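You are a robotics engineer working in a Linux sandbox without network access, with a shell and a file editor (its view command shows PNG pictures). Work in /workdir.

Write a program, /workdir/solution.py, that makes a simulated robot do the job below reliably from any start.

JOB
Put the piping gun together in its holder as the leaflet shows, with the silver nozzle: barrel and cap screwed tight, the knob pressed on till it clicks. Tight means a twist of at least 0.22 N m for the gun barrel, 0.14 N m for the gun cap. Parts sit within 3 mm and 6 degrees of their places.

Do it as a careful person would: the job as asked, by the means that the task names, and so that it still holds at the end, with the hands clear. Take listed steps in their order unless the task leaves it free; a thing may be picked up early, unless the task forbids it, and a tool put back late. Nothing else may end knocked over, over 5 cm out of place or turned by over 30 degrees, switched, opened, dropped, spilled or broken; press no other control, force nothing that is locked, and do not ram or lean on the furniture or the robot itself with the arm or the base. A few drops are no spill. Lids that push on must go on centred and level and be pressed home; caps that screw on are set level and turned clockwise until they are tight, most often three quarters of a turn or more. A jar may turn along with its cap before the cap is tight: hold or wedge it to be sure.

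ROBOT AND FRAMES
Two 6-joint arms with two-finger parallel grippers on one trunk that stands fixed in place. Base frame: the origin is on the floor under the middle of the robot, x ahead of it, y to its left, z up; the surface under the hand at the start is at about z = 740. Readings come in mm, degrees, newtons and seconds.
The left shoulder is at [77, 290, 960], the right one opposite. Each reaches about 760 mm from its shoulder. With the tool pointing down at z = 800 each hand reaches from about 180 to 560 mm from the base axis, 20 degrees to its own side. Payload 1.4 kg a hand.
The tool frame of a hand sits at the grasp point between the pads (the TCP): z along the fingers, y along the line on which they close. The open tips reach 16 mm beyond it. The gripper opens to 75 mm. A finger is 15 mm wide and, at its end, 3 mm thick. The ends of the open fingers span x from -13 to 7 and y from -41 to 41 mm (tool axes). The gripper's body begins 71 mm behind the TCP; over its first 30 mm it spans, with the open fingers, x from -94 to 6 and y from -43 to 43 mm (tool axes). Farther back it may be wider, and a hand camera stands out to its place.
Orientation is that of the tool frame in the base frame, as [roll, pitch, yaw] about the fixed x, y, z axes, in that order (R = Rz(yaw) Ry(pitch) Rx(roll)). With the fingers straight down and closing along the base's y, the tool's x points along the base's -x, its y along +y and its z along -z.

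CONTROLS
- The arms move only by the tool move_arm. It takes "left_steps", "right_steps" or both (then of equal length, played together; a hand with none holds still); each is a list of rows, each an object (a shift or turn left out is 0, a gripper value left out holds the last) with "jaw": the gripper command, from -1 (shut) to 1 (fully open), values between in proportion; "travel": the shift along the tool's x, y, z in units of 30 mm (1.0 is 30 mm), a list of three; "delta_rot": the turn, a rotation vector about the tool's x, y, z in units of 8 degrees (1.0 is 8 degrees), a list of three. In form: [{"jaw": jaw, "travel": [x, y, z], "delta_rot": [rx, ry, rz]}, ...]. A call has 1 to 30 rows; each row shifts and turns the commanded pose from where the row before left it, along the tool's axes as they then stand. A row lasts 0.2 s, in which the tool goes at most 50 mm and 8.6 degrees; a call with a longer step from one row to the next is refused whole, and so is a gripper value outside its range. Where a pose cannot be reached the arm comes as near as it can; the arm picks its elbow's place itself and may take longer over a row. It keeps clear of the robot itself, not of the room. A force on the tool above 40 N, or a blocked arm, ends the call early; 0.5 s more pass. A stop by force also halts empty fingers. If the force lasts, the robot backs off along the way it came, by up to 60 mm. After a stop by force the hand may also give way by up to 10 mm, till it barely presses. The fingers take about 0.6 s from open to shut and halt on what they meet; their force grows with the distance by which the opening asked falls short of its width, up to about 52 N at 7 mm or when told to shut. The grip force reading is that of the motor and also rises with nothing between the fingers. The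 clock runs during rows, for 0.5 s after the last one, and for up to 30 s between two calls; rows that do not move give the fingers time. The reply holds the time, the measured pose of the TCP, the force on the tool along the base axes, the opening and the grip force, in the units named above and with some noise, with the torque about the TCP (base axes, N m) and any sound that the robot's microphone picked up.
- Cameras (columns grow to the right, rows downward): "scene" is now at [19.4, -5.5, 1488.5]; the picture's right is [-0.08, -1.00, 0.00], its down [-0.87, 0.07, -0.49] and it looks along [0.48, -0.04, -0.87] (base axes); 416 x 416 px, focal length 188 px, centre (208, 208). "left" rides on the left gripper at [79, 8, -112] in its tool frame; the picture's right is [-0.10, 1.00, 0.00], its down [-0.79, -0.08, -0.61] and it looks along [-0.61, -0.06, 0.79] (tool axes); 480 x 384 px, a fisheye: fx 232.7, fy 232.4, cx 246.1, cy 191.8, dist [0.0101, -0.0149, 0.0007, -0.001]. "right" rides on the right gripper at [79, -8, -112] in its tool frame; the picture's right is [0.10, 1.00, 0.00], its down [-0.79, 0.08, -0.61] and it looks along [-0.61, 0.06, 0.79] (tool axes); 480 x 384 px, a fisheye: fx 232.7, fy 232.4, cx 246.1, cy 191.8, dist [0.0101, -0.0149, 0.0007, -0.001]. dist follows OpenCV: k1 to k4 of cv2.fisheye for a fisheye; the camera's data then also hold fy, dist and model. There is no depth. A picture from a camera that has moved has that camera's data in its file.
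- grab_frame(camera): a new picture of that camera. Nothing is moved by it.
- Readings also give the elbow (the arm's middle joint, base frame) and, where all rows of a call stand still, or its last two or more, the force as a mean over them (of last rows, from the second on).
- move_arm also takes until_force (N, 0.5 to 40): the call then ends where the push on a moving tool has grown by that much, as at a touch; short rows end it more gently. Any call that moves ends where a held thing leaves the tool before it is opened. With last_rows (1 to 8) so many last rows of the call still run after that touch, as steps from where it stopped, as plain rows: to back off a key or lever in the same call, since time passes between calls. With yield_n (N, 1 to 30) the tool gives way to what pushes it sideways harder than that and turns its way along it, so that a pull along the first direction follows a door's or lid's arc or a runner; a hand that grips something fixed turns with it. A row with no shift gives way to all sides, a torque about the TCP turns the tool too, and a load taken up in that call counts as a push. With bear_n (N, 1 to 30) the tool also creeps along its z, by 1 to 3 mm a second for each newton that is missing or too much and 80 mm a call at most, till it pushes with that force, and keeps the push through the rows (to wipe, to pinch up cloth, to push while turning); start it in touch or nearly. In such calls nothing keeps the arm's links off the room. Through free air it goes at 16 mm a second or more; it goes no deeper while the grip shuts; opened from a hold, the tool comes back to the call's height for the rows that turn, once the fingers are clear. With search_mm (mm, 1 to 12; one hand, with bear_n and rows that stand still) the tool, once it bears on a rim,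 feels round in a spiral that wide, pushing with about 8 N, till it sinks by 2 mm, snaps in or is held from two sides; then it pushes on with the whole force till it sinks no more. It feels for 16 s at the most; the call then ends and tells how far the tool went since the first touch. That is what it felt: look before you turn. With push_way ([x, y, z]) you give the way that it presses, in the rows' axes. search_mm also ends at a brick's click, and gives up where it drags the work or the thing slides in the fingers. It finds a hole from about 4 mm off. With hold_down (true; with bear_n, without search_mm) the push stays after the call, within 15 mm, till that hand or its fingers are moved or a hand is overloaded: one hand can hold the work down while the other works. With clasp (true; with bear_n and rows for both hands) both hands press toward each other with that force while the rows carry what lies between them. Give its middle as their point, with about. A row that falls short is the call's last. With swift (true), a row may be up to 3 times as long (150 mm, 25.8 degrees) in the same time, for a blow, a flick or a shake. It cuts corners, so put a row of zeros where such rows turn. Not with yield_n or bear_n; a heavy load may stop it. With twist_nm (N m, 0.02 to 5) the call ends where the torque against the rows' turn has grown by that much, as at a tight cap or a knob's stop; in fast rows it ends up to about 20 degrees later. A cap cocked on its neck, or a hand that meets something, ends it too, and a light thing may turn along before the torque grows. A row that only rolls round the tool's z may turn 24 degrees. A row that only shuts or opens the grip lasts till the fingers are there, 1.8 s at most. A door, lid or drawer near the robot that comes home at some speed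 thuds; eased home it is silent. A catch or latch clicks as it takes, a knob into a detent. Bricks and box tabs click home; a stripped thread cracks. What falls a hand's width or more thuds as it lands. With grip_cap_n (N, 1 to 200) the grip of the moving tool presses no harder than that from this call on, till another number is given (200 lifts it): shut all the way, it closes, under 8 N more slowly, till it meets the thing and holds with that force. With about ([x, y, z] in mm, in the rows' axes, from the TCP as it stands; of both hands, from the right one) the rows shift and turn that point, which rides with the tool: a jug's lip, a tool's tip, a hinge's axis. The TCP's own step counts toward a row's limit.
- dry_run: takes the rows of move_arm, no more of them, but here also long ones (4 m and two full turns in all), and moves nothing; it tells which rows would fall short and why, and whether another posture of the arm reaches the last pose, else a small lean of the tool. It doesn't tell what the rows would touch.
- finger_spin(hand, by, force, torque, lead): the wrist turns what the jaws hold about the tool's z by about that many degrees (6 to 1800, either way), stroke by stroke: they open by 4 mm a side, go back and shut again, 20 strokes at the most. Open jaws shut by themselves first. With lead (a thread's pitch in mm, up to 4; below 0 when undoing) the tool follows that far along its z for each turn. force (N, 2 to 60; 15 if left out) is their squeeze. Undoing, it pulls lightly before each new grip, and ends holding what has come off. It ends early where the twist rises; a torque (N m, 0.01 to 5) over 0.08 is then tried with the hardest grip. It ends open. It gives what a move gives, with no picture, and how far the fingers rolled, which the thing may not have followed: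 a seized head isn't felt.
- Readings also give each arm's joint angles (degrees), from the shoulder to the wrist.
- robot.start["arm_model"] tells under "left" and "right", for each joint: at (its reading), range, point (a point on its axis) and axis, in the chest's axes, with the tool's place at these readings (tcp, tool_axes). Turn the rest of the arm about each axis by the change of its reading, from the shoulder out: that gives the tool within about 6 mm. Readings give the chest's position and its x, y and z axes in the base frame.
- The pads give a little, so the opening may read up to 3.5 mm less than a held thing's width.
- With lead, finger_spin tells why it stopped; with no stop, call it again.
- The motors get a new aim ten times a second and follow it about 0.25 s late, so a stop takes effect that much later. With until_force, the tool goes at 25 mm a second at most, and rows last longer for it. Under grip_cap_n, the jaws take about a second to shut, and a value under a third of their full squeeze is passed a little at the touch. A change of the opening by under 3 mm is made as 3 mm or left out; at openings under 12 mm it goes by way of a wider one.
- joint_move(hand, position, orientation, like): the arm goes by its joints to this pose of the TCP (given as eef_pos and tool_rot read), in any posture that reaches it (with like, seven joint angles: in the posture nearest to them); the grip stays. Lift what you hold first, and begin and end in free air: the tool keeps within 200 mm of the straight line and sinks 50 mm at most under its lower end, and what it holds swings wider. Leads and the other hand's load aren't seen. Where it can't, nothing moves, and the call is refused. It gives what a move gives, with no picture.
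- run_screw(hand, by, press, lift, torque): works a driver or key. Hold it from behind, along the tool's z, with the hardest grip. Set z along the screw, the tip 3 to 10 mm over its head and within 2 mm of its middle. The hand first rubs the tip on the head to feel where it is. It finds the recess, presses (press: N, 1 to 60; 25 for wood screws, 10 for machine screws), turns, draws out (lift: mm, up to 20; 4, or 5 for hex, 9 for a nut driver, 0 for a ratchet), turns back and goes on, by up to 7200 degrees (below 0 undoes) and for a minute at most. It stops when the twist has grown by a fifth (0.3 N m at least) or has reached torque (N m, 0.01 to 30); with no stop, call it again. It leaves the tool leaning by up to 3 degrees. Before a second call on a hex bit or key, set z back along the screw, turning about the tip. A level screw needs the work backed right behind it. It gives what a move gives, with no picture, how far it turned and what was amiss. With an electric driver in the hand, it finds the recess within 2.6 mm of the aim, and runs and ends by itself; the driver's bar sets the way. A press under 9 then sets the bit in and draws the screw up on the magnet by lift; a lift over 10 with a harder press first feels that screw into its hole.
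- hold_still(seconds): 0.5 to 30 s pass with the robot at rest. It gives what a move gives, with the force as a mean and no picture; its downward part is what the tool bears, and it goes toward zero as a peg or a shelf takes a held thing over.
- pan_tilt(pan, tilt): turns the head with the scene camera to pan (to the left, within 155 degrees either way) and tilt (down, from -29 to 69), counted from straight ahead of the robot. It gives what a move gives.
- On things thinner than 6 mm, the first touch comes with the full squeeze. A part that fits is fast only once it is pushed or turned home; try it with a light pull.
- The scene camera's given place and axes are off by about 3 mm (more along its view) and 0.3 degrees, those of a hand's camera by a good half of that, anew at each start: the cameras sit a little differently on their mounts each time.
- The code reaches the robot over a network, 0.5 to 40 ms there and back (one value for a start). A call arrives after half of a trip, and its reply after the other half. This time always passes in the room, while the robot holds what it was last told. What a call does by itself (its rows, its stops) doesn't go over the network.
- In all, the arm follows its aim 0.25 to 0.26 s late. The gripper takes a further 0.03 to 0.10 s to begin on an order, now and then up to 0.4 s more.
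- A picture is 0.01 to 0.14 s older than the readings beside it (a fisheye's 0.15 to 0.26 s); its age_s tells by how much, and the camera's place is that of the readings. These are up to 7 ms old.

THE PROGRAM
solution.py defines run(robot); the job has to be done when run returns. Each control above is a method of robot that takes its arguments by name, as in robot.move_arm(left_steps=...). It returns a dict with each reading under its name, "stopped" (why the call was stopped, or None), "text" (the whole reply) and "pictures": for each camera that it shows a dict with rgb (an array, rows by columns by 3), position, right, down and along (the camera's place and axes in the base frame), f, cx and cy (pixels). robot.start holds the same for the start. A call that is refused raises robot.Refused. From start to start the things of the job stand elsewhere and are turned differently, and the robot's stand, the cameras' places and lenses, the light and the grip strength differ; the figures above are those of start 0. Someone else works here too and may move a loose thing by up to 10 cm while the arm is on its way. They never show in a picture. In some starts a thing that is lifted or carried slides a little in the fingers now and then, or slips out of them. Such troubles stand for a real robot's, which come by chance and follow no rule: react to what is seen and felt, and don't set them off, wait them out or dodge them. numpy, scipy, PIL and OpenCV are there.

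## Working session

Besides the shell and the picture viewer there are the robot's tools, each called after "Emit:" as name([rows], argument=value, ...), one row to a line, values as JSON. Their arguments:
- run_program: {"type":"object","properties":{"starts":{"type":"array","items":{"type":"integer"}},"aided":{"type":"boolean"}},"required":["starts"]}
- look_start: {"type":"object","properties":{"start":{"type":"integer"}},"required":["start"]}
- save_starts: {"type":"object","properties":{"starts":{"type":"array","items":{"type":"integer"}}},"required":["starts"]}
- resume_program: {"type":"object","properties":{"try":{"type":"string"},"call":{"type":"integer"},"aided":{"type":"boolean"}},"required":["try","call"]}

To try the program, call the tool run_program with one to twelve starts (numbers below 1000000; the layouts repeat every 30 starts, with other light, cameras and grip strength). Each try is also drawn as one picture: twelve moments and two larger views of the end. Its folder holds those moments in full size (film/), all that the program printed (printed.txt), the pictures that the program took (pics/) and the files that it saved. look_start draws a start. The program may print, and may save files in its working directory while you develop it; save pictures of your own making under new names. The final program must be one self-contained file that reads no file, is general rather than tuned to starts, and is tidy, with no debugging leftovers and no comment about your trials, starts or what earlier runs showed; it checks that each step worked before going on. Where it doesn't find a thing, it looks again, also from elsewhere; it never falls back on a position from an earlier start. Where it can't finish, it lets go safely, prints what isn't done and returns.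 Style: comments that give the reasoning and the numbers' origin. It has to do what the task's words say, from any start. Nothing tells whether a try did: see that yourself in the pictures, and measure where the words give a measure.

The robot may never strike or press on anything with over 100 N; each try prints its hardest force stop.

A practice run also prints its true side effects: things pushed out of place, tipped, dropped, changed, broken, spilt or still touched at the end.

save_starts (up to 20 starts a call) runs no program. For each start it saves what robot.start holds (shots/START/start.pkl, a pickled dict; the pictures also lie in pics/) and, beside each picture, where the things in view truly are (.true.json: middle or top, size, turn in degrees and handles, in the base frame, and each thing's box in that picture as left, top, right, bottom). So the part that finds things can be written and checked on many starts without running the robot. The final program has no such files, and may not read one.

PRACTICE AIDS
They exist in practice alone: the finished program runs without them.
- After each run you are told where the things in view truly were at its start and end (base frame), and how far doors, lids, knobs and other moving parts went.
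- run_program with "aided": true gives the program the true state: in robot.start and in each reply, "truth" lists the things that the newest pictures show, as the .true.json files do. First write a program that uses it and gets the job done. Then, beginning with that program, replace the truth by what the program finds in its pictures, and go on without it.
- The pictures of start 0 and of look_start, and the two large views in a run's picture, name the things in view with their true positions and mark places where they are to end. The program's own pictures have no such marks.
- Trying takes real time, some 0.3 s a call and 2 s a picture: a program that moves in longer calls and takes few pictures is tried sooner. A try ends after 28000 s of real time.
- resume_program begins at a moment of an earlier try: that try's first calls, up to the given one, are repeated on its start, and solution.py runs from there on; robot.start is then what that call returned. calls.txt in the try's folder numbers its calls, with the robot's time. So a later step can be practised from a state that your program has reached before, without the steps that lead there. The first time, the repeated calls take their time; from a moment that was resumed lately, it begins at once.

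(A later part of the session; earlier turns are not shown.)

```bash
cd /workdir; cat src/60_survey.py src/70_bench.py
```

```text
# ---------------------------------------------------------------- finding things by colour

TABLE = 740.
MAP_ORIGIN, MAP_CELL, MAP_SIZE = np.array([0., -800.]), 4., (250, 400)   # what the arms can sweep
TINT = {"holder": "dark", "collar": "pink", "nozzle": "grey", "barrel": "white",
        "plunger": "white", "cap": "pink", "sleeve": "green", "knob": "pink"}
# A lying part, by its shape: the height of its origin over the table, and the slope of its axis.
RIMS = {"collar": [(24.5, 0)], "nozzle": [(5.6, 23.3)], "barrel": [(20, 0)], "plunger": [(17, -4.7)],
        "cap": [(25.9, 0)], "sleeve": [(11.3, 0)], "knob": [(16.9, 0), (11, 26.6)]}


def map_cells():
    return MAP_ORIGIN + MAP_CELL * np.moveaxis(np.indices(MAP_SIZE), 0, -1)


def length_of(name):
    return max(centre[2] + half[2] for centre, half, _ in SHAPES[name].blocks)


def middle_of(name, pose):
    return carry(pose, Z * length_of(name) / 2)


def hull_points(block):
    centre, (x, y, z), is_round = block
    corners = hexagon(2 * x * .93) if is_round else rectangle(x, y)
    return np.vstack([np.c_[corners, np.full(len(corners), s * z)] for s in (-1, 1)]) + centre


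def resting_poses(name, step):
    """The ways in which a thing can rest on the table, with its middle over the origin."""
    ways = [turn(2, a) for a in range(0, 180, step)] if name == "holder" else [np.eye(4)]
    if name not in ("holder", "plunger", "sleeve"):
        ways.append(shift(0, 0, length_of(name)) @ turn(1, 180))
    for radius, slope in RIMS.get(name, ()):
        lying = shift(0, 0, radius) @ turn(1, 90 - slope) @ turn(2, 30)
        ways += [turn(2, a) @ lying for a in range(0, 360, step)]
    return [shift(*-middle_of(name, T)[:2], TABLE) @ T for T in ways]


@cache
def skin(name):
    """Points all over a thing's surface; the nozzle's cone is left out, for it mirrors the table."""
    grid = np.moveaxis(np.mgrid[-42:43:1.5, -69:70:1.5, -.8:137:1.5], 0, -1)
    solid = SHAPES[name].inside(grid)
    points = grid[solid & ~ndimage.binary_erosion(solid)]
    return points[points[:, 2] > 24] if name == "nozzle" else points


class Colours:
    """A picture's colours as ratios to the table's, which takes out the light's and the lens's cast."""

    def __init__(self, picture):
        self.picture = picture
        self.zoom = 2 if picture.dist is None else .35           # makes a pixel about 2 mm
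        cells = map_cells()
        self.cell_pixels = self.pixels(np.dstack([cells, np.full(MAP_SIZE, TABLE)]))
        usable, rgb = (cv2.resize(image, None, fx=self.zoom, fy=self.zoom,
                                  interpolation=cv2.INTER_LINEAR if self.zoom > 1 else cv2.INTER_AREA)
                       for image in (picture.usable, picture.rgb))
        self.seen = usable > 0
        near = Picture.lookup(self.seen, self.cell_pixels) & (
            norm((cells - (420, 0)) / (220, 330)) < 1)           # table for the most part
        rgb = (rgb + 4) / np.median(Picture.lookup(rgb + 4, self.cell_pixels[near]), 0)
        logs, wide = np.log(rgb), np.log(cv2.GaussianBlur(rgb, (0, 0), 3))
        light, red, blue = logs.mean(-1), logs[..., 0] - logs[..., 1], logs[..., 2] - logs[..., 1]
        # Against the blue-grey table, whose own ratios scatter by 0.02 and stay the same in shadow,
        # pink has red 0.5 and blue 0.1, green red -0.4, wood and gold blue -0.4 or less, and white,
        # steel and the holder red - blue 0.1 to 0.15. A black hole takes the hue of its rim.
        plain = ramp(red, .25, .15) * ramp(red, -.12, -.02) * ramp(blue, -.25, -.15)
        plain_rim = ramp(norm(wide - wide.mean(-1, keepdims=True)), .25, .15)
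        grey = plain * ramp(red - blue, .03, .11)
        self.maps = {
            "table": ramp(np.hypot(red, blue), .085, .04) * ramp(light, -.7, -.45) * ramp(light, .35, .2),
            "pink": ramp(red, .12, .36) * ramp(blue, -.06, .02),
            "green": ramp(red, -.05, -.22),
            "white": grey * ramp(light, -.55, -.25),
            "dark": np.maximum(plain * ramp(light, -.3, -.5), plain_rim * ramp(light, -1, -1.2)),
            "grey": plain_rim * np.maximum(grey, ramp(light, -.5, -.8))}

    def pixels(self, points):
        return (self.picture.pixels(points) + .5) * self.zoom - .5

    def on_level(self, uv, z):
        return self.picture.on_level((uv + .5) / self.zoom - .5, z)

    def outline(self, name, pose, margin):
        mask = np.zeros(self.seen.shape, np.uint8)
        for centre, half, is_round in SHAPES[name].blocks:
            uv = self.pixels(carry(pose, hull_points((centre, np.add(half, margin), is_round))))
            cv2.fillConvexPoly(mask, cv2.convexHull(np.round(uv).astype(np.int32)), 1)
        return mask > 0

    def table_top(self):
        """Of the map's cells: those within the table's edges, and those of them that are covered."""
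        bare = (Picture.lookup(self.maps["table"], self.cell_pixels) > .5).astype(np.uint8)
        bare = cv2.morphologyEx(bare, cv2.MORPH_OPEN, np.ones((3, 3), np.uint8))
        _, labels, stats, _ = cv2.connectedComponentsWithStats(bare)
        if len(stats) < 2:
            raise Trouble("the table is not in sight")
        cells = cv2.findNonZero((labels == 1 + stats[1:, cv2.CC_STAT_AREA].argmax()).astype(np.uint8))
        # What hides a corner of the table lies outside the hull, but within the rectangle.
        hull, box = (ndimage.binary_erosion(cv2.fillConvexPoly(np.zeros_like(bare), corners, 1), iterations=2)
                     for corners in (cv2.convexHull(cells), np.int32(cv2.boxPoints(cv2.minAreaRect(cells)))))
        return hull, box & (bare == 0)

    def keep_to(self, cells):
        """Leaves out all that lies off these cells of the map."""
        v, u = np.indices(self.seen.shape)
        index = (self.on_level(np.dstack([u, v]), TABLE)[..., :2] - MAP_ORIGIN) / MAP_CELL
        self.seen &= Picture.lookup(cells, index[..., ::-1])

    def tint(self, name):
        return (self.maps[TINT[name]] * self.seen).astype(np.float32)

    def match(self, name, pose, tint, reach=12):
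        """Slides a thing's outline over its colour: the best overlap (Dice's, 0 to 1) and its pose."""
        uv = self.pixels(carry(pose, skin(name)))
        corner = np.floor(uv.min(0)).astype(int) - 5
        size = np.ceil(uv.max(0)).astype(int) + 6 - corner
        if size.max() > 250:
            return 0., pose
        shape = np.zeros(size[::-1], np.float32)
        shape[tuple(np.round(uv - corner).astype(int).T[::-1])] = 1
        shape = cv2.morphologyEx(shape, cv2.MORPH_CLOSE, np.ones((2, 2)))
        around = cv2.dilate(shape, np.ones((9, 9)))
        shape = cv2.GaussianBlur(shape, (0, 0), 1)
        colour, seen = (cv2.warpAffine(image, np.c_[np.eye(2), reach - corner], tuple(size + 2 * reach))
                        for image in (tint, self.seen.astype(np.float32)))
        # What is out of sight counts as half a miss.
        both, theirs, ours = (cv2.matchTemplate(a, b, cv2.TM_CCORR) for a, b in (
            (colour, shape), (colour * colour, around), (.5 + .5 * seen, shape * shape)))
        overlap = 2 * both / (theirs + ours)
        moved = np.array(np.unravel_index(overlap.argmax(), overlap.shape))[::-1] - reach
        middle = carry(pose, skin(name).mean(0))
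        return float(overlap.max()), shift(
            self.on_level(self.pixels(middle) + moved, middle[2]) - middle) @ pose

    def patches(self, name, step):
        """For each patch of a thing's colour: (overlap, pose) of each way in which it might rest there."""
        tint = self.tint(name)
        centre, (radius, _, _), _ = max(SHAPES[name].blocks, key=lambda block: block[1][0])
        glow = cv2.GaussianBlur(tint, (0, 0), radius / 3)
        v, u = np.nonzero((glow == cv2.dilate(glow, np.ones((15, 15)))) & (glow > .2))
        ways = [(way, carry(way, centre)) for way in resting_poses(name, step)]
        for k in np.argsort(-glow[v, u])[:14]:
            yield [self.match(name, shift(self.on_level(np.array([u[k], v[k]]), bulk[2]) - bulk) @ way, tint)
                   for way, bulk in ways]

    def likeness(self, name, overlap, pose):
        # Parts are laid out standing, the barrel lying; another way takes better proof.
        if (pose[2, 2] > .9) == (name == "barrel"):
            return .7 * overlap
        if name in ("collar", "nozzle"):
            return overlap * (.5 + .5 * self.picture.hollow(pose, *((9, 23, 22) if name == "collar" else (3, 16, 33))))
        return overlap * (1 - .5 * (name == "cap") * self.picture.hollow(pose, 12, 21, 17))

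    def candidates(self, name):
        """(Likeness, pose) of a thing at each patch of its colour, the best first."""
        found = [best((self.likeness(name, *way), way[1]) for way in ways)
                 for ways in self.patches(name, 15 if name in ("holder", "barrel", "plunger") else 45)]
        return ranked(item for item in found if item[0] > .3)

    def assign(self, names, holder):
        """name: its candidates, less those that another thing explains better."""
        # What lies far from the holder is more likely the mill's.
        left = {name: ranked((score * (1 - .3 * ramp(norm(pose[:2, 3] - holder[:2, 3]), 350, 550)), pose)
                             for score, pose in self.candidates(name)) for name in names}
        done = {}
        while any(left.values()):
            name = max(left, key=lambda n: left[n][0][0] if left[n] else 0)
            done[name] = left.pop(name)
            taken = self.outline(name, done[name][0][1], 2)
            left = {n: [c for c in found if Picture.lookup(
                taken, self.pixels(carry(c[1], skin(n)))).mean() < .5] for n, found in left.items()}
        return done


# ---------------------------------------------------------------- free space

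# Balls (x, y, z, radius) in the tool's frame. A finger's y counts outward from its pad.
FINGER_BALLS = np.array([(6, 1.5, 15, 1.5), (-1, 1.5, 15, 1.5), (3, 2, 6, 4), (-7, 2, 5, 4),
                         (1, 3, -6, 6), (-14, 3, -6, 6), (-1, 5, -22, 8), (-23, 5, -22, 9),
                         (-5, 11, -48, 13), (-26, 11, -46, 13), (-46, 11, -56, 13)], float)
BODY_BALLS = np.array([(x, y, -87, 18) for x in (-78, -55, -33, -10) for y in (-27, 0, 27)]
                      + [(-44, 0, z, 47) for z in (-125, -165, -205)]
                      + [(20, 0, -130, 22), (52, 0, -128, 20)], float)
CAMERA_RADIUS, LINK_RADIUS = 24, 45
# The robot's own body, as far as dry_run keeps the hand off it: the head's mast, the plinth on
# which the arms stand, and the radius about an arm's upper link.
BODY = [("mast", shift(0, 0, 1120), (40, 40, 380), True),
        ("plinth", shift(0, 0, 440), (168, 600, 445), False)]
UPPER_ARM_RADIUS = 52


class Bench:
    """Where things are: the known ones by name and pose, all else as two maps of covered ground."""

    def __init__(self):
        self.places = {}
        self.open_cells = None       # cells of the map on which a part may lie
        self.tall = None             # cells that something tall covers
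        self.clutter = []            # (distance to the nearest covered cell, height)

    def map_table(self, top, covered):
        # Only the leaflets and the mill's body are over 130 mm across both ways.
        tall = cv2.morphologyEx(covered.astype(np.uint8), cv2.MORPH_OPEN, np.ones((33, 33)))
        self.tall = ndimage.binary_dilation(tall, iterations=4) & covered
        self.open_cells = top & ~self.tall

    def map_clutter(self, low):
        # The nozzle block and the mill's small parts are some 40 mm high, the leaflets 270.
        self.clutter = [(ndimage.distance_transform_edt(~cells) * MAP_CELL, TABLE + height)
                        for cells, height in ((low, 42), (self.tall, 270)) if cells.any()]

    def free_spots(self, name, wanted):
        """Three bare places of the table, well apart and as near as may be to the wanted one."""
        spots = map_cells()[ndimage.binary_erosion(self.open_cells, iterations=18)]
        gaps = self.distances(np.c_[spots, np.full(len(spots), TABLE + 10)])
        room = np.min([d for n, d in gaps.items() if n not in (name, "table")], 0) - length_of(name) / 2
        merit = np.minimum(room, 80) - norm(spots - wanted) / 5
        found = []
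        for _ in range(3):
            found.append(spots[merit.argmax()])
            merit[norm(spots - found[-1]) < 70] = -np.inf
        return found

    def distances(self, points):
        """name: the distance of each point from that thing."""
        found = {"table": points[..., 2] - TABLE}
        index = (points[..., 1::-1] - MAP_ORIGIN[::-1]) / MAP_CELL
        for k, (aside, top) in enumerate(self.clutter):
            found[k] = np.hypot(Picture.lookup(aside, index), np.maximum(points[..., 2] - top, 0))
        blocks = [(name, pose @ shift(centre), half, is_round) for name, pose in self.places.items()
                  for centre, half, is_round in SHAPES[name].blocks]
        for name, pose, half, is_round in blocks + BODY:
            P = np.abs(carry(inverse(pose), points))
            if is_round:
                P[..., 0], P[..., 1] = np.hypot(P[..., 0], P[..., 1]), 0
            found[name] = np.minimum(found.get(name, np.inf), norm(np.maximum(P - half, 0)))
        return found

    def room(self, arm, q, width, near=(), load=None):
        """The arm's clearance in each posture. Fingers and load may touch the things in near."""
        frames = arm.model.links(q)
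        close = [(FINGER_BALLS + [0, width / 2, 0, 0]) * [1, s, 1, 1] for s in (-1, 1)]
        if load is not None:
            name, held = load
            for centre, (r, _, h), _ in SHAPES[name].blocks:
                for z in np.linspace(-h, h, int(h / 10) + 2):
                    ring = np.c_[hexagon(r * np.sqrt(3)), np.full(6, z)] + centre
                    close.append(np.c_[carry(held, ring), np.full(6, 2)])
        close = np.vstack(close)
        balls = np.vstack([close, BODY_BALLS, [*carry(arm.model.mount, -10 * Z), CAMERA_RADIUS]])
        forearm = carry(frames[2], np.linspace(.4, 1, 3)[:, None] * FOREARM)
        points = np.concatenate([carry(frames[-1], balls[:, :3]), forearm], -2)
        radii = np.r_[balls[:, 3], [LINK_RADIUS] * 3]
        own = carry(inverse(frames[1]) @ frames[-1], balls[:, :3])
        own[..., 2] -= np.clip(own[..., 2], 0, UPPER_ARM)
        return np.min([(norm(own) - balls[:, 3]).min(-1) - UPPER_ARM_RADIUS]
                      + [(d - radii)[..., len(close) * (name in near):].min(-1)
                         for name, d in self.distances(points).items()], 0)

    def costs(self, arm, tools, rise, width, near=(), load=None, least=2):
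        """How awkward it is to work at each of these poses, coming down by rise; inf if impossible."""
        q = np.array([arm.model.angles(shift(0, 0, z) @ tools)
                      for z in np.linspace(0, rise, int(np.ceil(rise / 30)) + 1)])
        reach, cost = joint_room(q).min(0), np.full(len(tools), np.inf)
        ok = reach > 3
        if ok.any():
            q = q[:, ok]
            room = self.room(arm, q, width, near, load).min(0)
            cost[ok] = np.where(room < least, np.inf,
                                2 * ramp(reach[ok], 18, 3) ** 2 + 4 * ramp(room, least + 22, least) ** 2
                                + (q[0, :, 5] / 90) ** 2 + ((q[0, :, 4] - 90) / 45) ** 2
                                + ramp(q[0, :, 0], 30, 70))      # reaching across the robot's middle
        return cost

    def route(self, arm, goal, width):
        """Postures that lead to the goal with room to spare: the shortest way over a random roadmap."""
        load = (arm.holds, arm.held) if arm.holds else None
        ends = np.array([arm.q, goal])
        tools, ends_room = arm.model.tool(ends), self.room(arm, ends, width, load=load)
        rng = np.random.default_rng(0)
        # Stops on the way: above or behind either end, and between them with the arm raised.
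        rise = rng.uniform(10, 150, (40, 1, 1))
        lifted = (shift(rise * Z) @ tools @ shift(-rise * Z * rng.uniform(0, 2, (40, 1, 1)) ** 2)
                  @ turn(1, -rise[..., 0] * rng.uniform(0, .15, (40, 1))))
        between = ends[0] + rng.uniform(-.1, 1.1, (120, 1)) * (goal - ends[0]) + rng.uniform(
            0, 1, (120, 1)) * rng.normal((0, -20, -5, 0, 0, 0), (10, 10, 14, 18, 12, 12), (120, 6))
        stops = np.vstack([arm.model.angles(shift(rise[:8] * Z) @ tools).reshape(-1, 6),
                           arm.model.angles(lifted).reshape(-1, 6), between])
        stops = stops[joint_room(stops) > 2]

        for margin, slope in ((25, .25), (12, .1), (4, 0)):
            def is_free(q):
                # Near an end that has less room than the margin, as much as it has will do.
                away = norm(arm.model.tool(q)[:, None, :3, 3] - tools[:, :3, 3])
                need = np.minimum((ends_room - 1 + slope * away).min(-1), margin)
                return self.room(arm, q, width, load=load) >= need

            nodes = np.vstack([ends, stops[is_free(stops)]])
            length = norm((nodes[:, None] - nodes) * (1, 1, 1, .8, .6, .5)) + 12    # 12 for a halt
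            tested = set()
            for _ in range(250):
                total, before = csgraph.dijkstra(length, indices=1, return_predecessors=True)
                if total[0] > 1e4:
                    break
                path = [0]
                while path[-1] != 1:
                    path.append(before[path[-1]])
                for a, b in zip(path, path[1:]):
                    count = int(np.abs(nodes[a] - nodes[b]).max() / 1.5) + 2
                    if (a, b) not in tested and not is_free(np.linspace(nodes[a], nodes[b], count)).all():
                        length[a, b] = length[b, a] = 1e5
                        break
                    tested.add((a, b))
                else:
                    return nodes[path[1:]]
        raise Trouble("no free way for the arm")
```

```bash
cd /workdir; sed -n 1,330p src/80_job.py
```

```text
# ---------------------------------------------------------------- the parts

@dataclass
class Part:
    """Heights are those of its lower end over the table, from the sizes of what lies below it."""
    width: float         # between the pads
    holds: tuple         # z on the part at which it may be pinched, the best first
    clear: float         # height at which it clears the gun so far
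    entry: float         # height at which its close fit begins
    rest: float          # height at which it is let go
    seat: float          # height when it is home
    twist: float = 0     # N m to tighten it to: over twice what is asked, for the reading is rough


# In the leaflet's order. The nozzle is let go where the fingers meet the collar, its tip in the hole.
PARTS = {
    "collar": Part(49, (19.5,), 58, 58, 50, 50),
    "nozzle": Part(39, (32,), 72, 56, 52.5, 21.5),
    "barrel": Part(40, (62, 76, 45), 72, 72, 64, 55, twist=.5),
    "plunger": Part(12, (116,), 145, 145, 57.5, 57.5),
    "cap": Part(52, (12.5,), 193, 178, 142, 133, twist=.36),
    "sleeve": Part(23, (13,), 193, 193, 151, 151),
    "knob": Part(34, (15,), 193, 193, 184, 183.5),
}
# Parts that are open at one end: a radius inside that mouth, one on its rim, and whether it faces up.
MOUTHS = {"collar": (18, 24.5, True), "cap": (17, 23.5, False), "knob": (2, 9, False)}
SQUEEZE = 35                                     # N, for carrying
THREAD_LEAD = 3                                  # mm a turn, on both threads
PARKED = np.array([-50., 0, 100, 70, 90, 0])     # out to the side, clear of the head's view
# Leans of the fingers against a part's axis. At 20 degrees the arm reaches farther than with the
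# fingers straight down, and the hand's camera still sees the holder; a lying part needs more.
PITCHES = (20, 30, 10, 40, 50, 60, 70, 80, 90, -45, -55, -65)


@dataclass
class Grip:
    arm: Arm
    tool: np.ndarray
    width: float         # to which the fingers open for it


def pinch(hold, pitch):
    """The tool's pose in a part's frame."""
    return shift(0, 0, hold) @ turn(1, -pitch) @ DOWN @ shift(-PINCH)


def spins(name):
    """Turns about its axis that leave a part looking the same."""
    return turn(2, np.arange(0, 360, 60 if name == "collar" else 10))


def opening(name, gap=11):
    return min(75, PARTS[name].width + 2 * gap)


def is_lying(pose):
    return abs(pose[2, 2]) < .7


def world_doubt(pose, about, *deviations):
    """A covariance given in the base's axes about a point, in the thing's own frame."""
    A = adjoint(inverse(pose) @ shift(about))
    return A @ spread(*deviations) @ A.T


def grid(reach, step, first=X, second=Y):
    d = np.arange(-reach, reach + step / 2, step)
    return shift((d[:, None, None] * first + d[:, None] * second).reshape(-1, 3))


# ---------------------------------------------------------------- looking about

class Scout:
    """Moves the arms about the bench and keeps its picture of the bench up to date."""

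    def __init__(self, robot):
        self.robot = robot
        self.arms = [Arm(robot, name) for name in SIDE]
        self.bench = Bench()
        self.places = self.bench.places
        self.done = []               # the parts that are home and fast
        self.rng = np.random.default_rng(0)

    def home(self, z):
        return self.places["holder"] @ shift(0, 0, z)

    def off_axis(self, pose):
        return norm((pose - self.places["holder"])[:2, 3])

    # ---- moving

    def travel(self, arm, tool, width=None):
        """Takes an arm round all obstacles to a pose; the other one makes way first."""
        for other in self.arms:
            if other is not arm:
                self.park(other)
        self.move(arm, arm.model.angles(tool), width)

    def move(self, arm, goal, width=None):
        if joint_room(goal) < 0:
            raise Trouble("the pose is out of the arm's reach")
        arm.anchor()
        arm.glide(self.bench.route(arm, goal, max(arm.width, width or 0)), width=width)

    def park(self, arm):
        if np.abs(arm.q - PARKED).max() > 3:
            self.move(arm, PARKED)

    # ---- the head's camera

    def overview(self, pan=0, tilt=56):
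        self.robot.pan_tilt(pan=pan, tilt=tilt)
        return Colours(Picture(self.robot.grab_frame(camera="scene")["pictures"]["scene"]))

    def first_survey(self):
        for arm in self.arms:                # nothing is known yet, but the way out is level and high
            arm.anchor()
            arm.glide([PARKED])
        for pan, tilt in ((0, 56), (15, 48), (-15, 64)):
            view = self.overview(pan, tilt)
            self.bench.map_table(*view.table_top())
            view.keep_to(self.bench.open_cells)
            found = view.candidates("holder")
            if found and found[0][0] > .6:
                break
        else:
            raise Trouble("the holder is not in sight")
        holder = view.picture.fit("holder", found[0][1], spread(3, 3, .1, .01, .01, 6), {},
                                  reaches=(1.5,) * 3).pose
        self.places["holder"] = holder = shift(*holder[:2, 3], TABLE) @ turn(2, heading(holder[:3, 0]))
        for arm in self.arms:
            arm.model.allow_for(holder, spread(4, 4, 1, .2, .2, 1))
        self.sort_out(view)

    def survey(self):
        for arm in self.arms:
            self.park(arm)
        return self.sort_out(self.overview())

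    def leave_out_gun(self, view):
        view.keep_to(self.bench.open_cells)
        for name in ("holder", *self.done):
            view.seen &= ~view.outline(name, self.places[name], 3)

    def sort_out(self, view):
        """Notes where the loose parts and all other things are; gives each part's likely poses."""
        self.leave_out_gun(view)
        found = view.assign([name for name in PARTS if name not in self.done], self.places["holder"])
        self.places.update({name: options[0][1] for name, options in found.items()})
        covered = view.table_top()[1] & self.bench.open_cells
        for name, pose in self.places.items():
            covered &= ~Picture.lookup(view.outline(name, pose, 9), view.cell_pixels)
        self.bench.map_clutter(ndimage.binary_opening(covered, iterations=2))
        return found

    # ---- the hands' cameras

    def viewpoints(self, arm, target, spot, count, tilt=0, pitches=(-5, 45)):
        """Tool poses with the target near a spot (mean, scatter) of the tool's frame."""
        azimuth = heading(target - SHOULDER * [1, arm.side, 1])
        yaw, pitch, roll = self.rng.uniform((-80, pitches[0], -tilt), (80, pitches[1], tilt), (count, 3)).T
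        return (shift(target) @ turn(2, azimuth + yaw) @ turn(0, roll) @ turn(1, -pitch) @ DOWN
                @ shift(-np.add(spot[0], self.rng.uniform(-1, 1, (count, 3)) * spot[1])))

    def look_at(self, target, distance, name, pitches=(-5, 45)):
        """Takes the nearer hand to where nothing but the named part blocks its view of a point."""
        options = []
        for arm in self.arms:
            tools = self.viewpoints(arm, target, ((15, 0, distance), (5, 5, 15)), 70, pitches=pitches)
            cost = self.bench.costs(arm, tools, 0, 75, least=20)
            sight = np.linspace(carry(tools, arm.model.mount[:3, 3]), target, 12)[:-2]
            gap = np.min([d for n, d in self.bench.distances(sight).items()
                          if n not in (name, "table")], (0, 1))
            cost += 4 * ramp(gap, 35, 0) + norm(target - SHOULDER * [1, arm.side, 1]) / 100
            options.append((-cost.min(), arm, tools[cost.argmin()]))
        merit, arm, tool = best(options)
        if merit == -np.inf:
            raise Trouble(f"no hand can get a look at the {name}")
        self.travel(arm, tool, 75)
        return arm

    def check_on_holder(self, arm, picture, search=False):
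        """Corrects the arm's calibration, and with it the picture's pose, by the holder in it."""
        holder, start = self.places["holder"], None
        others = {**self.places, arm.holds: arm.load} if arm.holds else self.places
        if search:
            a = np.arange(-13, 13.1)
            sweep = (turn(0, a)[:, None] @ turn(1, a)).reshape(-1, 4, 4)
            start = best(picture.best_of("holder", picture.pose @ turn(2, roll) @ sweep
                                         @ inverse(picture.pose) @ holder, others)
                         for roll in (-6, -3, 0, 3, 6))[1]
        A = adjoint(inverse(holder) @ picture.pose)
        fit = picture.fit("holder", holder, 4 * A @ arm.model.camera_doubt(arm.q) @ A.T, others, start,
                          (6, 4, 3, 2, 2, 1.5) if search else (4, 3, 2, 1.5))
        if fit.score < .45:
            return False
        A = adjoint(inverse(fit.pose) @ picture.pose)
        arm.model.learn(arm.q, holder @ inverse(fit.pose) @ picture.pose, A.T @ fit.information @ A)
        picture.pose = arm.model.camera(arm.q)[0]
        return True

    def calibrate(self, arm):
        """Looks at the holder from six sides, each the one that the arm is least sure of."""
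        target, good = carry(self.places["holder"], 35 * Z), 0
        for _ in range(14):
            spot = ((5, 0, 150), (10, 10, 20)) if good == 0 else ((15, 0, 135), (30, 55, 45))
            tools = self.viewpoints(arm, target, spot, 80, tilt=20 * (good > 0))
            cost = self.bench.costs(arm, tools, 0, 75, least=45 if good < 2 else 25)
            postures = arm.model.angles(tools)
            for k in np.flatnonzero(cost < np.inf) if good else ():
                cost[k] = .3 * cost[k] - np.log(np.linalg.det(arm.model.camera_doubt(postures[k])))
            if cost.min() == np.inf:
                continue
            self.travel(arm, tools[cost.argmin()], 75)
            good += self.check_on_holder(arm, arm.look(), search=True)
            if good == 6:
                return
        raise Trouble(f"the {arm.name} hand's camera does not make out the holder")

    def fit_at_rest(self, picture, name, guess, reach, turns=(0,)):
        """Fits a resting part, which may be off the guess by reach and by these turns."""
        middle = shift(middle_of(name, guess))
        start = best(picture.best_of(name, grid(reach, 2) @ middle @ turn(2, a) @ inverse(middle) @ guess,
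                                     self.places) for a in turns)[1]
        doubt = world_doubt(start, middle_of(name, start), 5, 5, .7, .3, .3, 8)
        return picture.fit(name, start, doubt, self.places, reaches=(4, 3, 2, 2, 1.5))

    def inspect(self, name):
        """Measures from close by where a loose part is and which way up; tells whether it is there."""
        target = middle_of(name, self.places[name])
        picture = self.look_at(target, 85 + .6 * length_of(name), name).look()
        view = Colours(picture)
        self.leave_out_gun(view)
        guesses = ranked([way for ways in view.patches(name, 10) for way in ways
                          if norm(middle_of(name, way[1]) - target) < 80] + [(.5, self.places[name])])
        options = []
        for standing in (True, False):
            for overlap, pose in [way for way in guesses if is_lying(way[1]) != standing][:4]:
                turns = range(0, 60, 6) if name == "collar" and standing else (0,) if standing else (-5, 0, 5)
                fit = self.fit_at_rest(picture, name, pose, 8, turns)
                merit = fit.score + .5 * overlap
                if standing and name in MOUTHS:              # the outline hardly tells the ends apart
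                    inner, outer, mouth_up = MOUTHS[name]
                    upright = fit.pose[2, 2] > 0
                    hollow = picture.hollow(fit.pose, inner, outer, length_of(name) * upright)
                    merit -= .4 * abs(hollow - (upright == mouth_up))
                options.append((merit, fit))
        fit = best(options)[1]
        if fit.score < .45 or view.match(name, fit.pose, view.tint(name), reach=1)[0] < .25:
            return False
        if name == "barrel":
            is_reversed = picture.barrel_reversed(fit.pose, self.places)
            if is_reversed is None:
                return False
            if is_reversed:
                fit = self.fit_at_rest(picture, name, fit.pose @ END_FOR_END, 2)
        self.places[name] = fit.pose
        return True

    def search(self, name):
        """Likely poses of a part: by the head's camera, then by the hands' over each patch of the table."""
        last = self.places.get(name)
        for score, pose in self.survey().get(name, [])[:2]:
            yield pose
        if last is not None and self.off_axis(last) > 40:
            yield shift(0, 0, min(0, TABLE + 20 - last[2, 3])) @ last
        for offset in ((90, 0), (60, -190), (60, 190), (-130, -190), (-130, 190), (-130, 0)):
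            try:
                arm = self.look_at(self.home(0)[:3, 3] + (*offset, 0), 190, name, pitches=(-10, 20))
            except Trouble:
                continue
            view = Colours(arm.look())
            self.leave_out_gun(view)
            loose = [other for other in PARTS if other not in self.done]
            for score, pose in view.assign(loose, self.places["holder"]).get(name, [])[:1]:
                yield pose

    def find(self, name):
        for pose in self.search(name):
            self.places[name] = pose
            if self.inspect(name) or self.inspect(name):     # the second look is from another side
                return
        raise Trouble(f"the {name} is nowhere to be seen")

    def measure_load(self, arm, picture):
        """Updates the held part's pose in the hand, in which it may have slid or swung."""
        name, tool = arm.holds, picture.pose @ inverse(arm.model.lens())
        A = adjoint(inverse(arm.held) @ shift(PINCH))
        fit = picture.fit(name, tool @ arm.held, A @ spread(1, 1.5, 1, 1.5, 2, 1.5) @ A.T, {})
        start = best(picture.best_of(name, tool @ shift(PINCH) @ grid(10, 2, X, Z) @ turn(1, angle)
                                     @ shift(-PINCH) @ arm.held, {}) for angle in range(-24, 25, 4))[1]
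        slid = picture.fit(name, start, A @ spread(3, 1.5, 3, 2, 5, 2) @ A.T, {})
        fit = slid if slid.score > fit.score + .04 else fit
        if fit.score < .4:
            raise Trouble(f"the {name} is not in the fingers as it should be")
        arm.held = inverse(tool) @ fit.pose

    def measure_on_gun(self, arm, name):
        """Looks for a part on the gun's axis; notes its pose and tells whether it is there."""
        picture, part = arm.look(), PARTS[name]
        self.check_on_holder(arm, picture)
        heights = np.arange(part.seat - 3, (part.rest if part.twist else part.seat) + 10)
        start = picture.best_of(name, self.home(0) @ shift(np.outer(heights, Z)), self.places)[1]
        fit = picture.fit(name, start, world_doubt(start, middle_of(name, start), .7, .7, 1.5, 1.5, 1.5, 3),
                          self.places, reaches=(3, 2, 2, 1.5))
        there = fit.score > (.3 if name == "barrel" else .45)      # the barrel is see-through
        if there:
            self.places[name] = fit.pose
        return there

    def sits(self, name, highest):
        """Whether the part, as last measured, stands on the gun's axis no higher than that."""
        pose = self.places[name]
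        return (self.off_axis(pose) < 2.5 and angle_between(pose[:3, 2], Z) < 4
                and pose[2, 3] - TABLE < highest)

    def confirm(self, name, highest, arm=None):
        """Whether pictures show it sitting so: from where the arm is, else from two other places."""
        for k in range(arm is None, 3):
            if k:
                top = PARTS[name].seat + length_of(name)
                arm = self.look_at(carry(self.home(top), -10 * Z), 80, name,
                                   pitches=(-15, 10) if name == "nozzle" else (0, 30))
            if self.measure_on_gun(arm, name) and self.sits(name, highest):
                return True
        return False
```

```bash
cd /workdir; sed -n 331,640p src/80_job.py; cat src/90_run.py
```

```text
# ---------------------------------------------------------------- the job

class Job(Scout):

    # ---- choosing grips

    def grips(self, name, pose, pitches):
        """(Cost, grip) of the best way to pinch a resting part, for each arm, lean and hold."""
        spun = pose
        if is_lying(pose) and name != "collar":
            spun = pose @ turn(2, heading(pose[2, :2]))      # so that one of the spins closes level
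        for arm, pitch, (rank, hold) in product(self.arms, pitches, enumerate(PARTS[name].holds)):
            tools = spun @ spins(name) @ pinch(hold, pitch)
            tools = tools[(tools[:, 2, 2] < -.6) & (np.abs(tools[:, 2, 1]) < .55)]
            options = [(-np.inf, None)]
            for gap, penalty in ((11, 0), (5, 2.5)) if len(tools) else ():     # the narrow one in a tight spot
                # Where the tips would touch the table, they take the part a little higher.
                width = opening(name, gap)
                tips = [(x, y, 16) for x in (-2, 7) for y in (-width / 2 - 3, width / 2 + 3)]
                lift = np.maximum(0, TABLE + 2 - carry(tools, tips)[..., 2].min(1))
                raised = shift(np.outer(lift, Z)) @ tools
                cost = self.bench.costs(arm, raised, 45, width, (name, "table"))
                cost += np.where(lift < 5, 3 * np.abs(tools[:, 2, 1]) + lift / 3, np.inf)
                options.append((-cost.min() - penalty - rank, Grip(arm, raised[cost.argmin()], width)))
            merit, found = best(options)
            if merit > -np.inf:
                yield -merit + abs(pitch - 20) / 35, found

    def approaches(self, arm, name, held):
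        """Tool poses that hold the part at rest on the gun, and what it costs to get there."""
        part = PARTS[name]
        tools = self.home(part.rest) @ spins(name) @ inverse(held)
        return tools, self.bench.costs(arm, tools, part.clear + 20 - part.rest, opening(name, 7),
                                       ("holder", name, *self.done))

    def direct_grip(self, name, pose):
        """The grip that best takes a part from this pose to the gun, or None."""
        merit, found = best([(-np.inf, None)] + [
            (-cost - self.approaches(grip.arm, name, inverse(grip.tool) @ pose)[1].min(), grip)
            for cost, grip in self.grips(name, pose, PITCHES)])
        return found

    def parking(self, arm, name, held):
        """A pose on the table to which this grip takes the part, and from which another takes it home."""
        options = []
        for spot in self.bench.free_spots(name, (330, 150 * arm.side)):
            for way in resting_poses(name, 30):
                if way[2, 2] > -.7 and (is_lying(way) or name != "nozzle"):
                    poses = shift(*spot, 0) @ way @ spins(name)
                    poses = poses[(poses @ inverse(held))[:, 2, 2] < -.6]
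                    if len(poses):
                        cost = self.bench.costs(arm, poses @ inverse(held), 45, opening(name), (name, "table"))
                        cost += 6 * np.abs((poses @ inverse(held))[:, 2, 1]) + is_lying(way)
                        options.append((-cost.min(), poses[cost.argmin()]))
        for merit, pose in ranked(options)[:12]:
            if merit > -np.inf and self.direct_grip(name, pose):
                return pose
        return None

    def turning_grip(self, name):
        """A grip with which a part can at least be put down in a better way."""
        pose = self.places[name]
        options = ranked((-cost, grip) for cost, grip in self.grips(name, pose, range(-165, 181, 15)))
        for _, grip in options[:12]:
            if self.parking(grip.arm, name, inverse(grip.tool) @ pose) is not None:
                return grip
        raise Trouble(f"the {name} lies where no grip takes it")

    # ---- picking and placing

    def pick(self, name):
        part = PARTS[name]
        grip = self.direct_grip(name, self.places[name]) or self.turning_grip(name)
        arm, tool = grip.arm, grip.tool
        hold = Z * carry(inverse(self.places[name]) @ tool, PINCH)
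        self.travel(arm, shift(0, 0, 45) @ tool, grip.width)
        # It may be moved while the hand is on its way, so it is measured again at the last moment.
        for height in (18, 0):
            before = self.places[name]
            fit = self.fit_at_rest(arm.look(), name, before, 6)
            if fit.score < .45:
                raise Trouble(f"the {name} is no longer there")
            self.places[name] = fit.pose
            tool = shift(carry(fit.pose, hold) - carry(before, hold)) @ tool
            if height:
                arm.slide(shift(0, 0, height) @ tool)
        arm.push(arm.miss(tool, PINCH) * (.8, .8, 1) + Z, rows=4)
        arm.settle(tool, within=1, height=1.2)
        arm.close(SQUEEZE)
        if abs(arm.width - part.width) > 5:
            raise Trouble(f"the fingers have not got the {name}")
        held = inverse(arm.tool) @ self.places.pop(name)
        arm.holds, arm.held = name, shift(-Y * carry(held, hold)[1]) @ held
        arm.rise(45)
        self.measure_load(arm, arm.look())
        return arm

    def let_go(self, arm):
        name = arm.holds
        arm.open(opening(name, 7))
        self.places[name], arm.holds = arm.load, None
        arm.rise(45)

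    def put_down(self, arm):
        name = arm.holds
        pose = self.parking(arm, name, arm.held)
        if pose is None:
            raise Trouble(f"there is no place to put the {name} down")
        self.travel(arm, shift(0, 0, 45) @ pose @ inverse(arm.held))
        self.measure_load(arm, arm.look())
        arm.slide(shift(0, 0, 10) @ pose @ inverse(arm.held))
        arm.sink(pose @ inverse(arm.held), PINCH, 99, 2)
        self.let_go(arm)

    def tool_for(self, arm, z):
        """The tool's pose that has the held part on the gun's axis, with the least turn."""
        spin = heading((inverse(self.home(z)) @ arm.load)[:3, 0])
        if arm.holds == "collar":
            spin -= wrap(spin, 60)
        return self.home(z) @ turn(2, spin) @ inverse(arm.held)

    def take_aim(self, arm, z):
        """One picture gives both the holder and the held part, so the arm's own errors drop out."""
        arm.slide(self.tool_for(arm, z))
        picture = arm.look()
        self.check_on_holder(arm, picture)
        self.measure_load(arm, picture)

    def put_on(self, arm):
        name, part = arm.holds, PARTS[arm.holds]
        tools, cost = self.approaches(arm, name, arm.held)
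        if cost.min() == np.inf:
            self.put_down(arm)
            raise Trouble(f"the {name} has to be taken anew")
        self.travel(arm, shift(0, 0, part.clear + 20 - part.rest) @ tools[cost.argmin()])
        self.take_aim(arm, part.clear + 14)
        # If it lands on a rim, it is tried again a little aside: the chamfers catch about 1.5 mm.
        for aside in ((0, 0), (0, 0), (1.4, 0), (-1.4, 0), (0, 1.4), (0, -1.4)):
            self.take_aim(arm, part.entry + 8)
            tool, foot = shift(*aside, 0) @ self.tool_for(arm, part.rest), arm.held[:3, 3]
            gap = arm.sink(tool, foot, part.entry - part.rest - 3, 3.5)
            for radius in (2.5, 5):
                if gap > 3.5:
                    arm.rub(radius)
                    arm.relax()
                    gap = arm.sink(tool, foot, part.entry - part.rest - 3, 3.5)
            if gap <= 3.5 or name == "nozzle" and gap < 9:
                self.let_go(arm)
                return
            arm.relax()
            arm.rise(max(0, part.entry + 8 - part.rest - gap))
        arm.rise(part.clear + 12 - part.entry)
        self.put_down(arm)
        raise Trouble(f"the {name} does not go in")

    # ---- fastening

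    def plan_stroke(self, name):
        """The arm, and its poses 7.5 degrees apart, for the longest easy turn of a part on the gun."""
        options, hold = [], {"barrel": 76, "cap": 11.5, "knob": 15}[name]
        for arm in self.arms:
            azimuth = heading(self.places["holder"][:3, 3] - SHOULDER * [1, arm.side, 1])
            for pitch in (15, 25, 35, 45):
                tools = (shift(self.home(PARTS[name].seat)[:3, 3])
                         @ turn(2, azimuth - np.arange(-90, 91, 7.5)) @ pinch(hold, pitch))
                cost = self.bench.costs(arm, tools, 8, opening(name), (name, *self.done))
                above = self.bench.costs(arm, tools, 40, opening(name), (name, *self.done))
                labels, count = ndimage.label(cost < 4)
                for run in (labels == k + 1 for k in range(count)):
                    if above[run].min() < np.inf:
                        merit = run.sum() - pitch / 6 - above[run].min() + (np.abs(arm.q - PARKED).max() > 3)
                        options.append((merit, arm, tools[run], above[run].argmin()))
        if not options:
            raise Trouble(f"no hand reaches the {name} on the gun")
        return best(options)[1:]

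    def twist(self, arm):
        """N m against a clockwise turn: the lesser of what the motors and what their lag tell.

        Turning freely they show 0.07 N m and 0.7 degrees; a degree more takes 0.155 N m or over.
        """
        lever = (arm.tool - self.places["holder"])[:3, 3] / 1000
        felt = (arm.reading("wrist_torque") + np.cross(lever, arm.reading("contact_force")))[2]
        lag = wrap(heading(arm.tool[:3, 1]) - heading(arm.model.tool(arm.aim)[:3, 1]))
        return min(felt - .07, .155 * (lag - .7))

    def swing_round(self, start, first, last):
        """Poses from one clockwise angle about the gun's axis to another, a row apart."""
        axis = shift(self.places["holder"][:3, 3])
        angles = np.linspace(first, last, int(abs(last - first) / 7.6) + 2)[1:]
        return axis @ turn(2, -angles) @ inverse(axis) @ start

    def stroke(self, arm, name, start, sweep, step, squeeze, limit):
        """Grips and turns a part until the sweep ends or the twist passes the limit, and lets go."""
        arm.settle(start, within=1.5, height=2.5, tries=3)
        arm.close(squeeze)
        if abs(arm.width - PARTS[name].width) > 5:
            raise Trouble(f"the fingers have not got the {name}")
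        angle = twist = 0
        while angle < sweep and twist < limit:
            # The hand follows the thread down and bears on it with 2 N, so that it takes.
            drop, ahead = arm.miss(start, PINCH)[2] + TRAIL, min(sweep, angle + step)
            arm.follow(shift(0, 0, -drop) @ self.swing_round(start, angle, ahead), arm.give(-2 * Z, PINCH))
            angle, twist = ahead, self.twist(arm)
        arm.open(opening(name, 8))
        return angle, twist

    def screw(self, arm, name, tools, middle):
        """Runs it down with a grip so light that the pads slip at the stop, then tightens it slowly."""
        part, sweep = PARTS[name], 7.5 * (len(tools) - 1)
        angle, left, snug = 7.5 * middle, 1.5 * 360 * (part.rest - part.seat) / THREAD_LEAD, False
        while left > 0:
            arm.follow(self.swing_round(tools[0], angle, 0))
            if snug:
                angle, twist = self.stroke(arm, name, tools[0], min(sweep, 50), 2, 45, part.twist)
            else:
                angle, twist = self.stroke(arm, name, tools[0], sweep, 15, 18, .12)
            if snug and twist >= part.twist:
                arm.follow(self.swing_round(tools[0], angle, 7.5 * middle))
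                return
            left, snug = left - angle, twist >= .12
        raise Trouble(f"the {name}'s thread does not take")

    def press(self, arm, tool):
        """Pushes the knob down the rod, 2 N harder each time, until it is heard to click."""
        arm.settle(tool, within=1, height=1.5)
        arm.close(200)
        start = arm.q
        for force in range(4, 31, 2):
            arm.play([start + arm.give(-force * Z, PINCH)] * 2)
            if any(sound in arm.reply.get("heard", "") for sound in ("snap", "click")):
                arm.open(opening("knob", 8))
                return
        raise Trouble("the knob does not click")

    def fasten(self, name):
        arm, tools, middle = self.plan_stroke(name)
        self.travel(arm, shift(0, 0, 40) @ tools[middle], opening(name))
        self.check_on_holder(arm, arm.look())
        arm.slide(tools[middle])
        if name == "knob":
            self.press(arm, tools[middle])
        else:
            self.screw(arm, name, tools, middle)
        arm.rise(40)
        return arm

    # ---- the steps in their order

    def recover(self, name):
        """After a trouble: notes a lost load, opens empty fingers and takes the hands up."""
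        for arm in self.arms:
            if np.abs(arm.q - PARKED).max() > 3:
                if arm.holds:
                    arm.play([arm.q] * 3)
                    if abs(arm.width - PARTS[name].width) > 5:
                        self.places[name], arm.holds = arm.load, None
                if not arm.holds:
                    arm.open(opening(name))
                on_gun = arm.holds and self.off_axis(arm.load) < 15
                arm.rise(max(10, TABLE + PARTS[name].clear + 20 - arm.load[2, 3]) if on_gun else 45)

    def add(self, name):
        part = PARTS[name]
        loose = part.seat + 2.5 if name == "nozzle" else part.rest + 4
        arm = next((arm for arm in self.arms if arm.holds), None)
        if arm or name not in self.places or self.off_axis(self.places[name]) > 40 or not self.confirm(name, loose):
            if not arm:
                self.find(name)
                arm = self.pick(name)
            self.put_on(arm)
            if not self.confirm(name, loose, arm):
                raise Trouble(f"the {name} does not sit on the gun")
        if part.twist or name == "knob":
            if not self.confirm(name, part.seat + 2.5, self.fasten(name)):
                raise Trouble(f"the {name} is not home")
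        self.places[name] = self.home(part.seat)
        self.done.append(name)

    def assemble(self):
        self.first_survey()
        for arm in self.arms:
            self.calibrate(arm)
        for name in PARTS:
            for attempt in range(10):
                try:
                    if attempt:
                        self.recover(name)
                    self.add(name)
                    print(f"The {name} is in place.")
                    break
                except (Trouble, self.robot.Refused) as trouble:
                    print(f"Trouble: {trouble}.")
            else:
                raise Trouble(f"the {name} could not be fitted")

    def withdraw(self):
        for arm in self.arms:
            if arm.holds:
                self.put_down(arm)
        for arm in self.arms:
            self.park(arm)


def run(robot):
    job = Job(robot)
    for step in (job.assemble, job.withdraw):
        try:
            step()
        except (Trouble, robot.Refused) as trouble:
            print(f"Stopped: {trouble}.")
    left = [name for name in PARTS if name not in job.done]
    print(f"Not done: {', '.join(left)}." if left else "The piping gun is put together.")
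```

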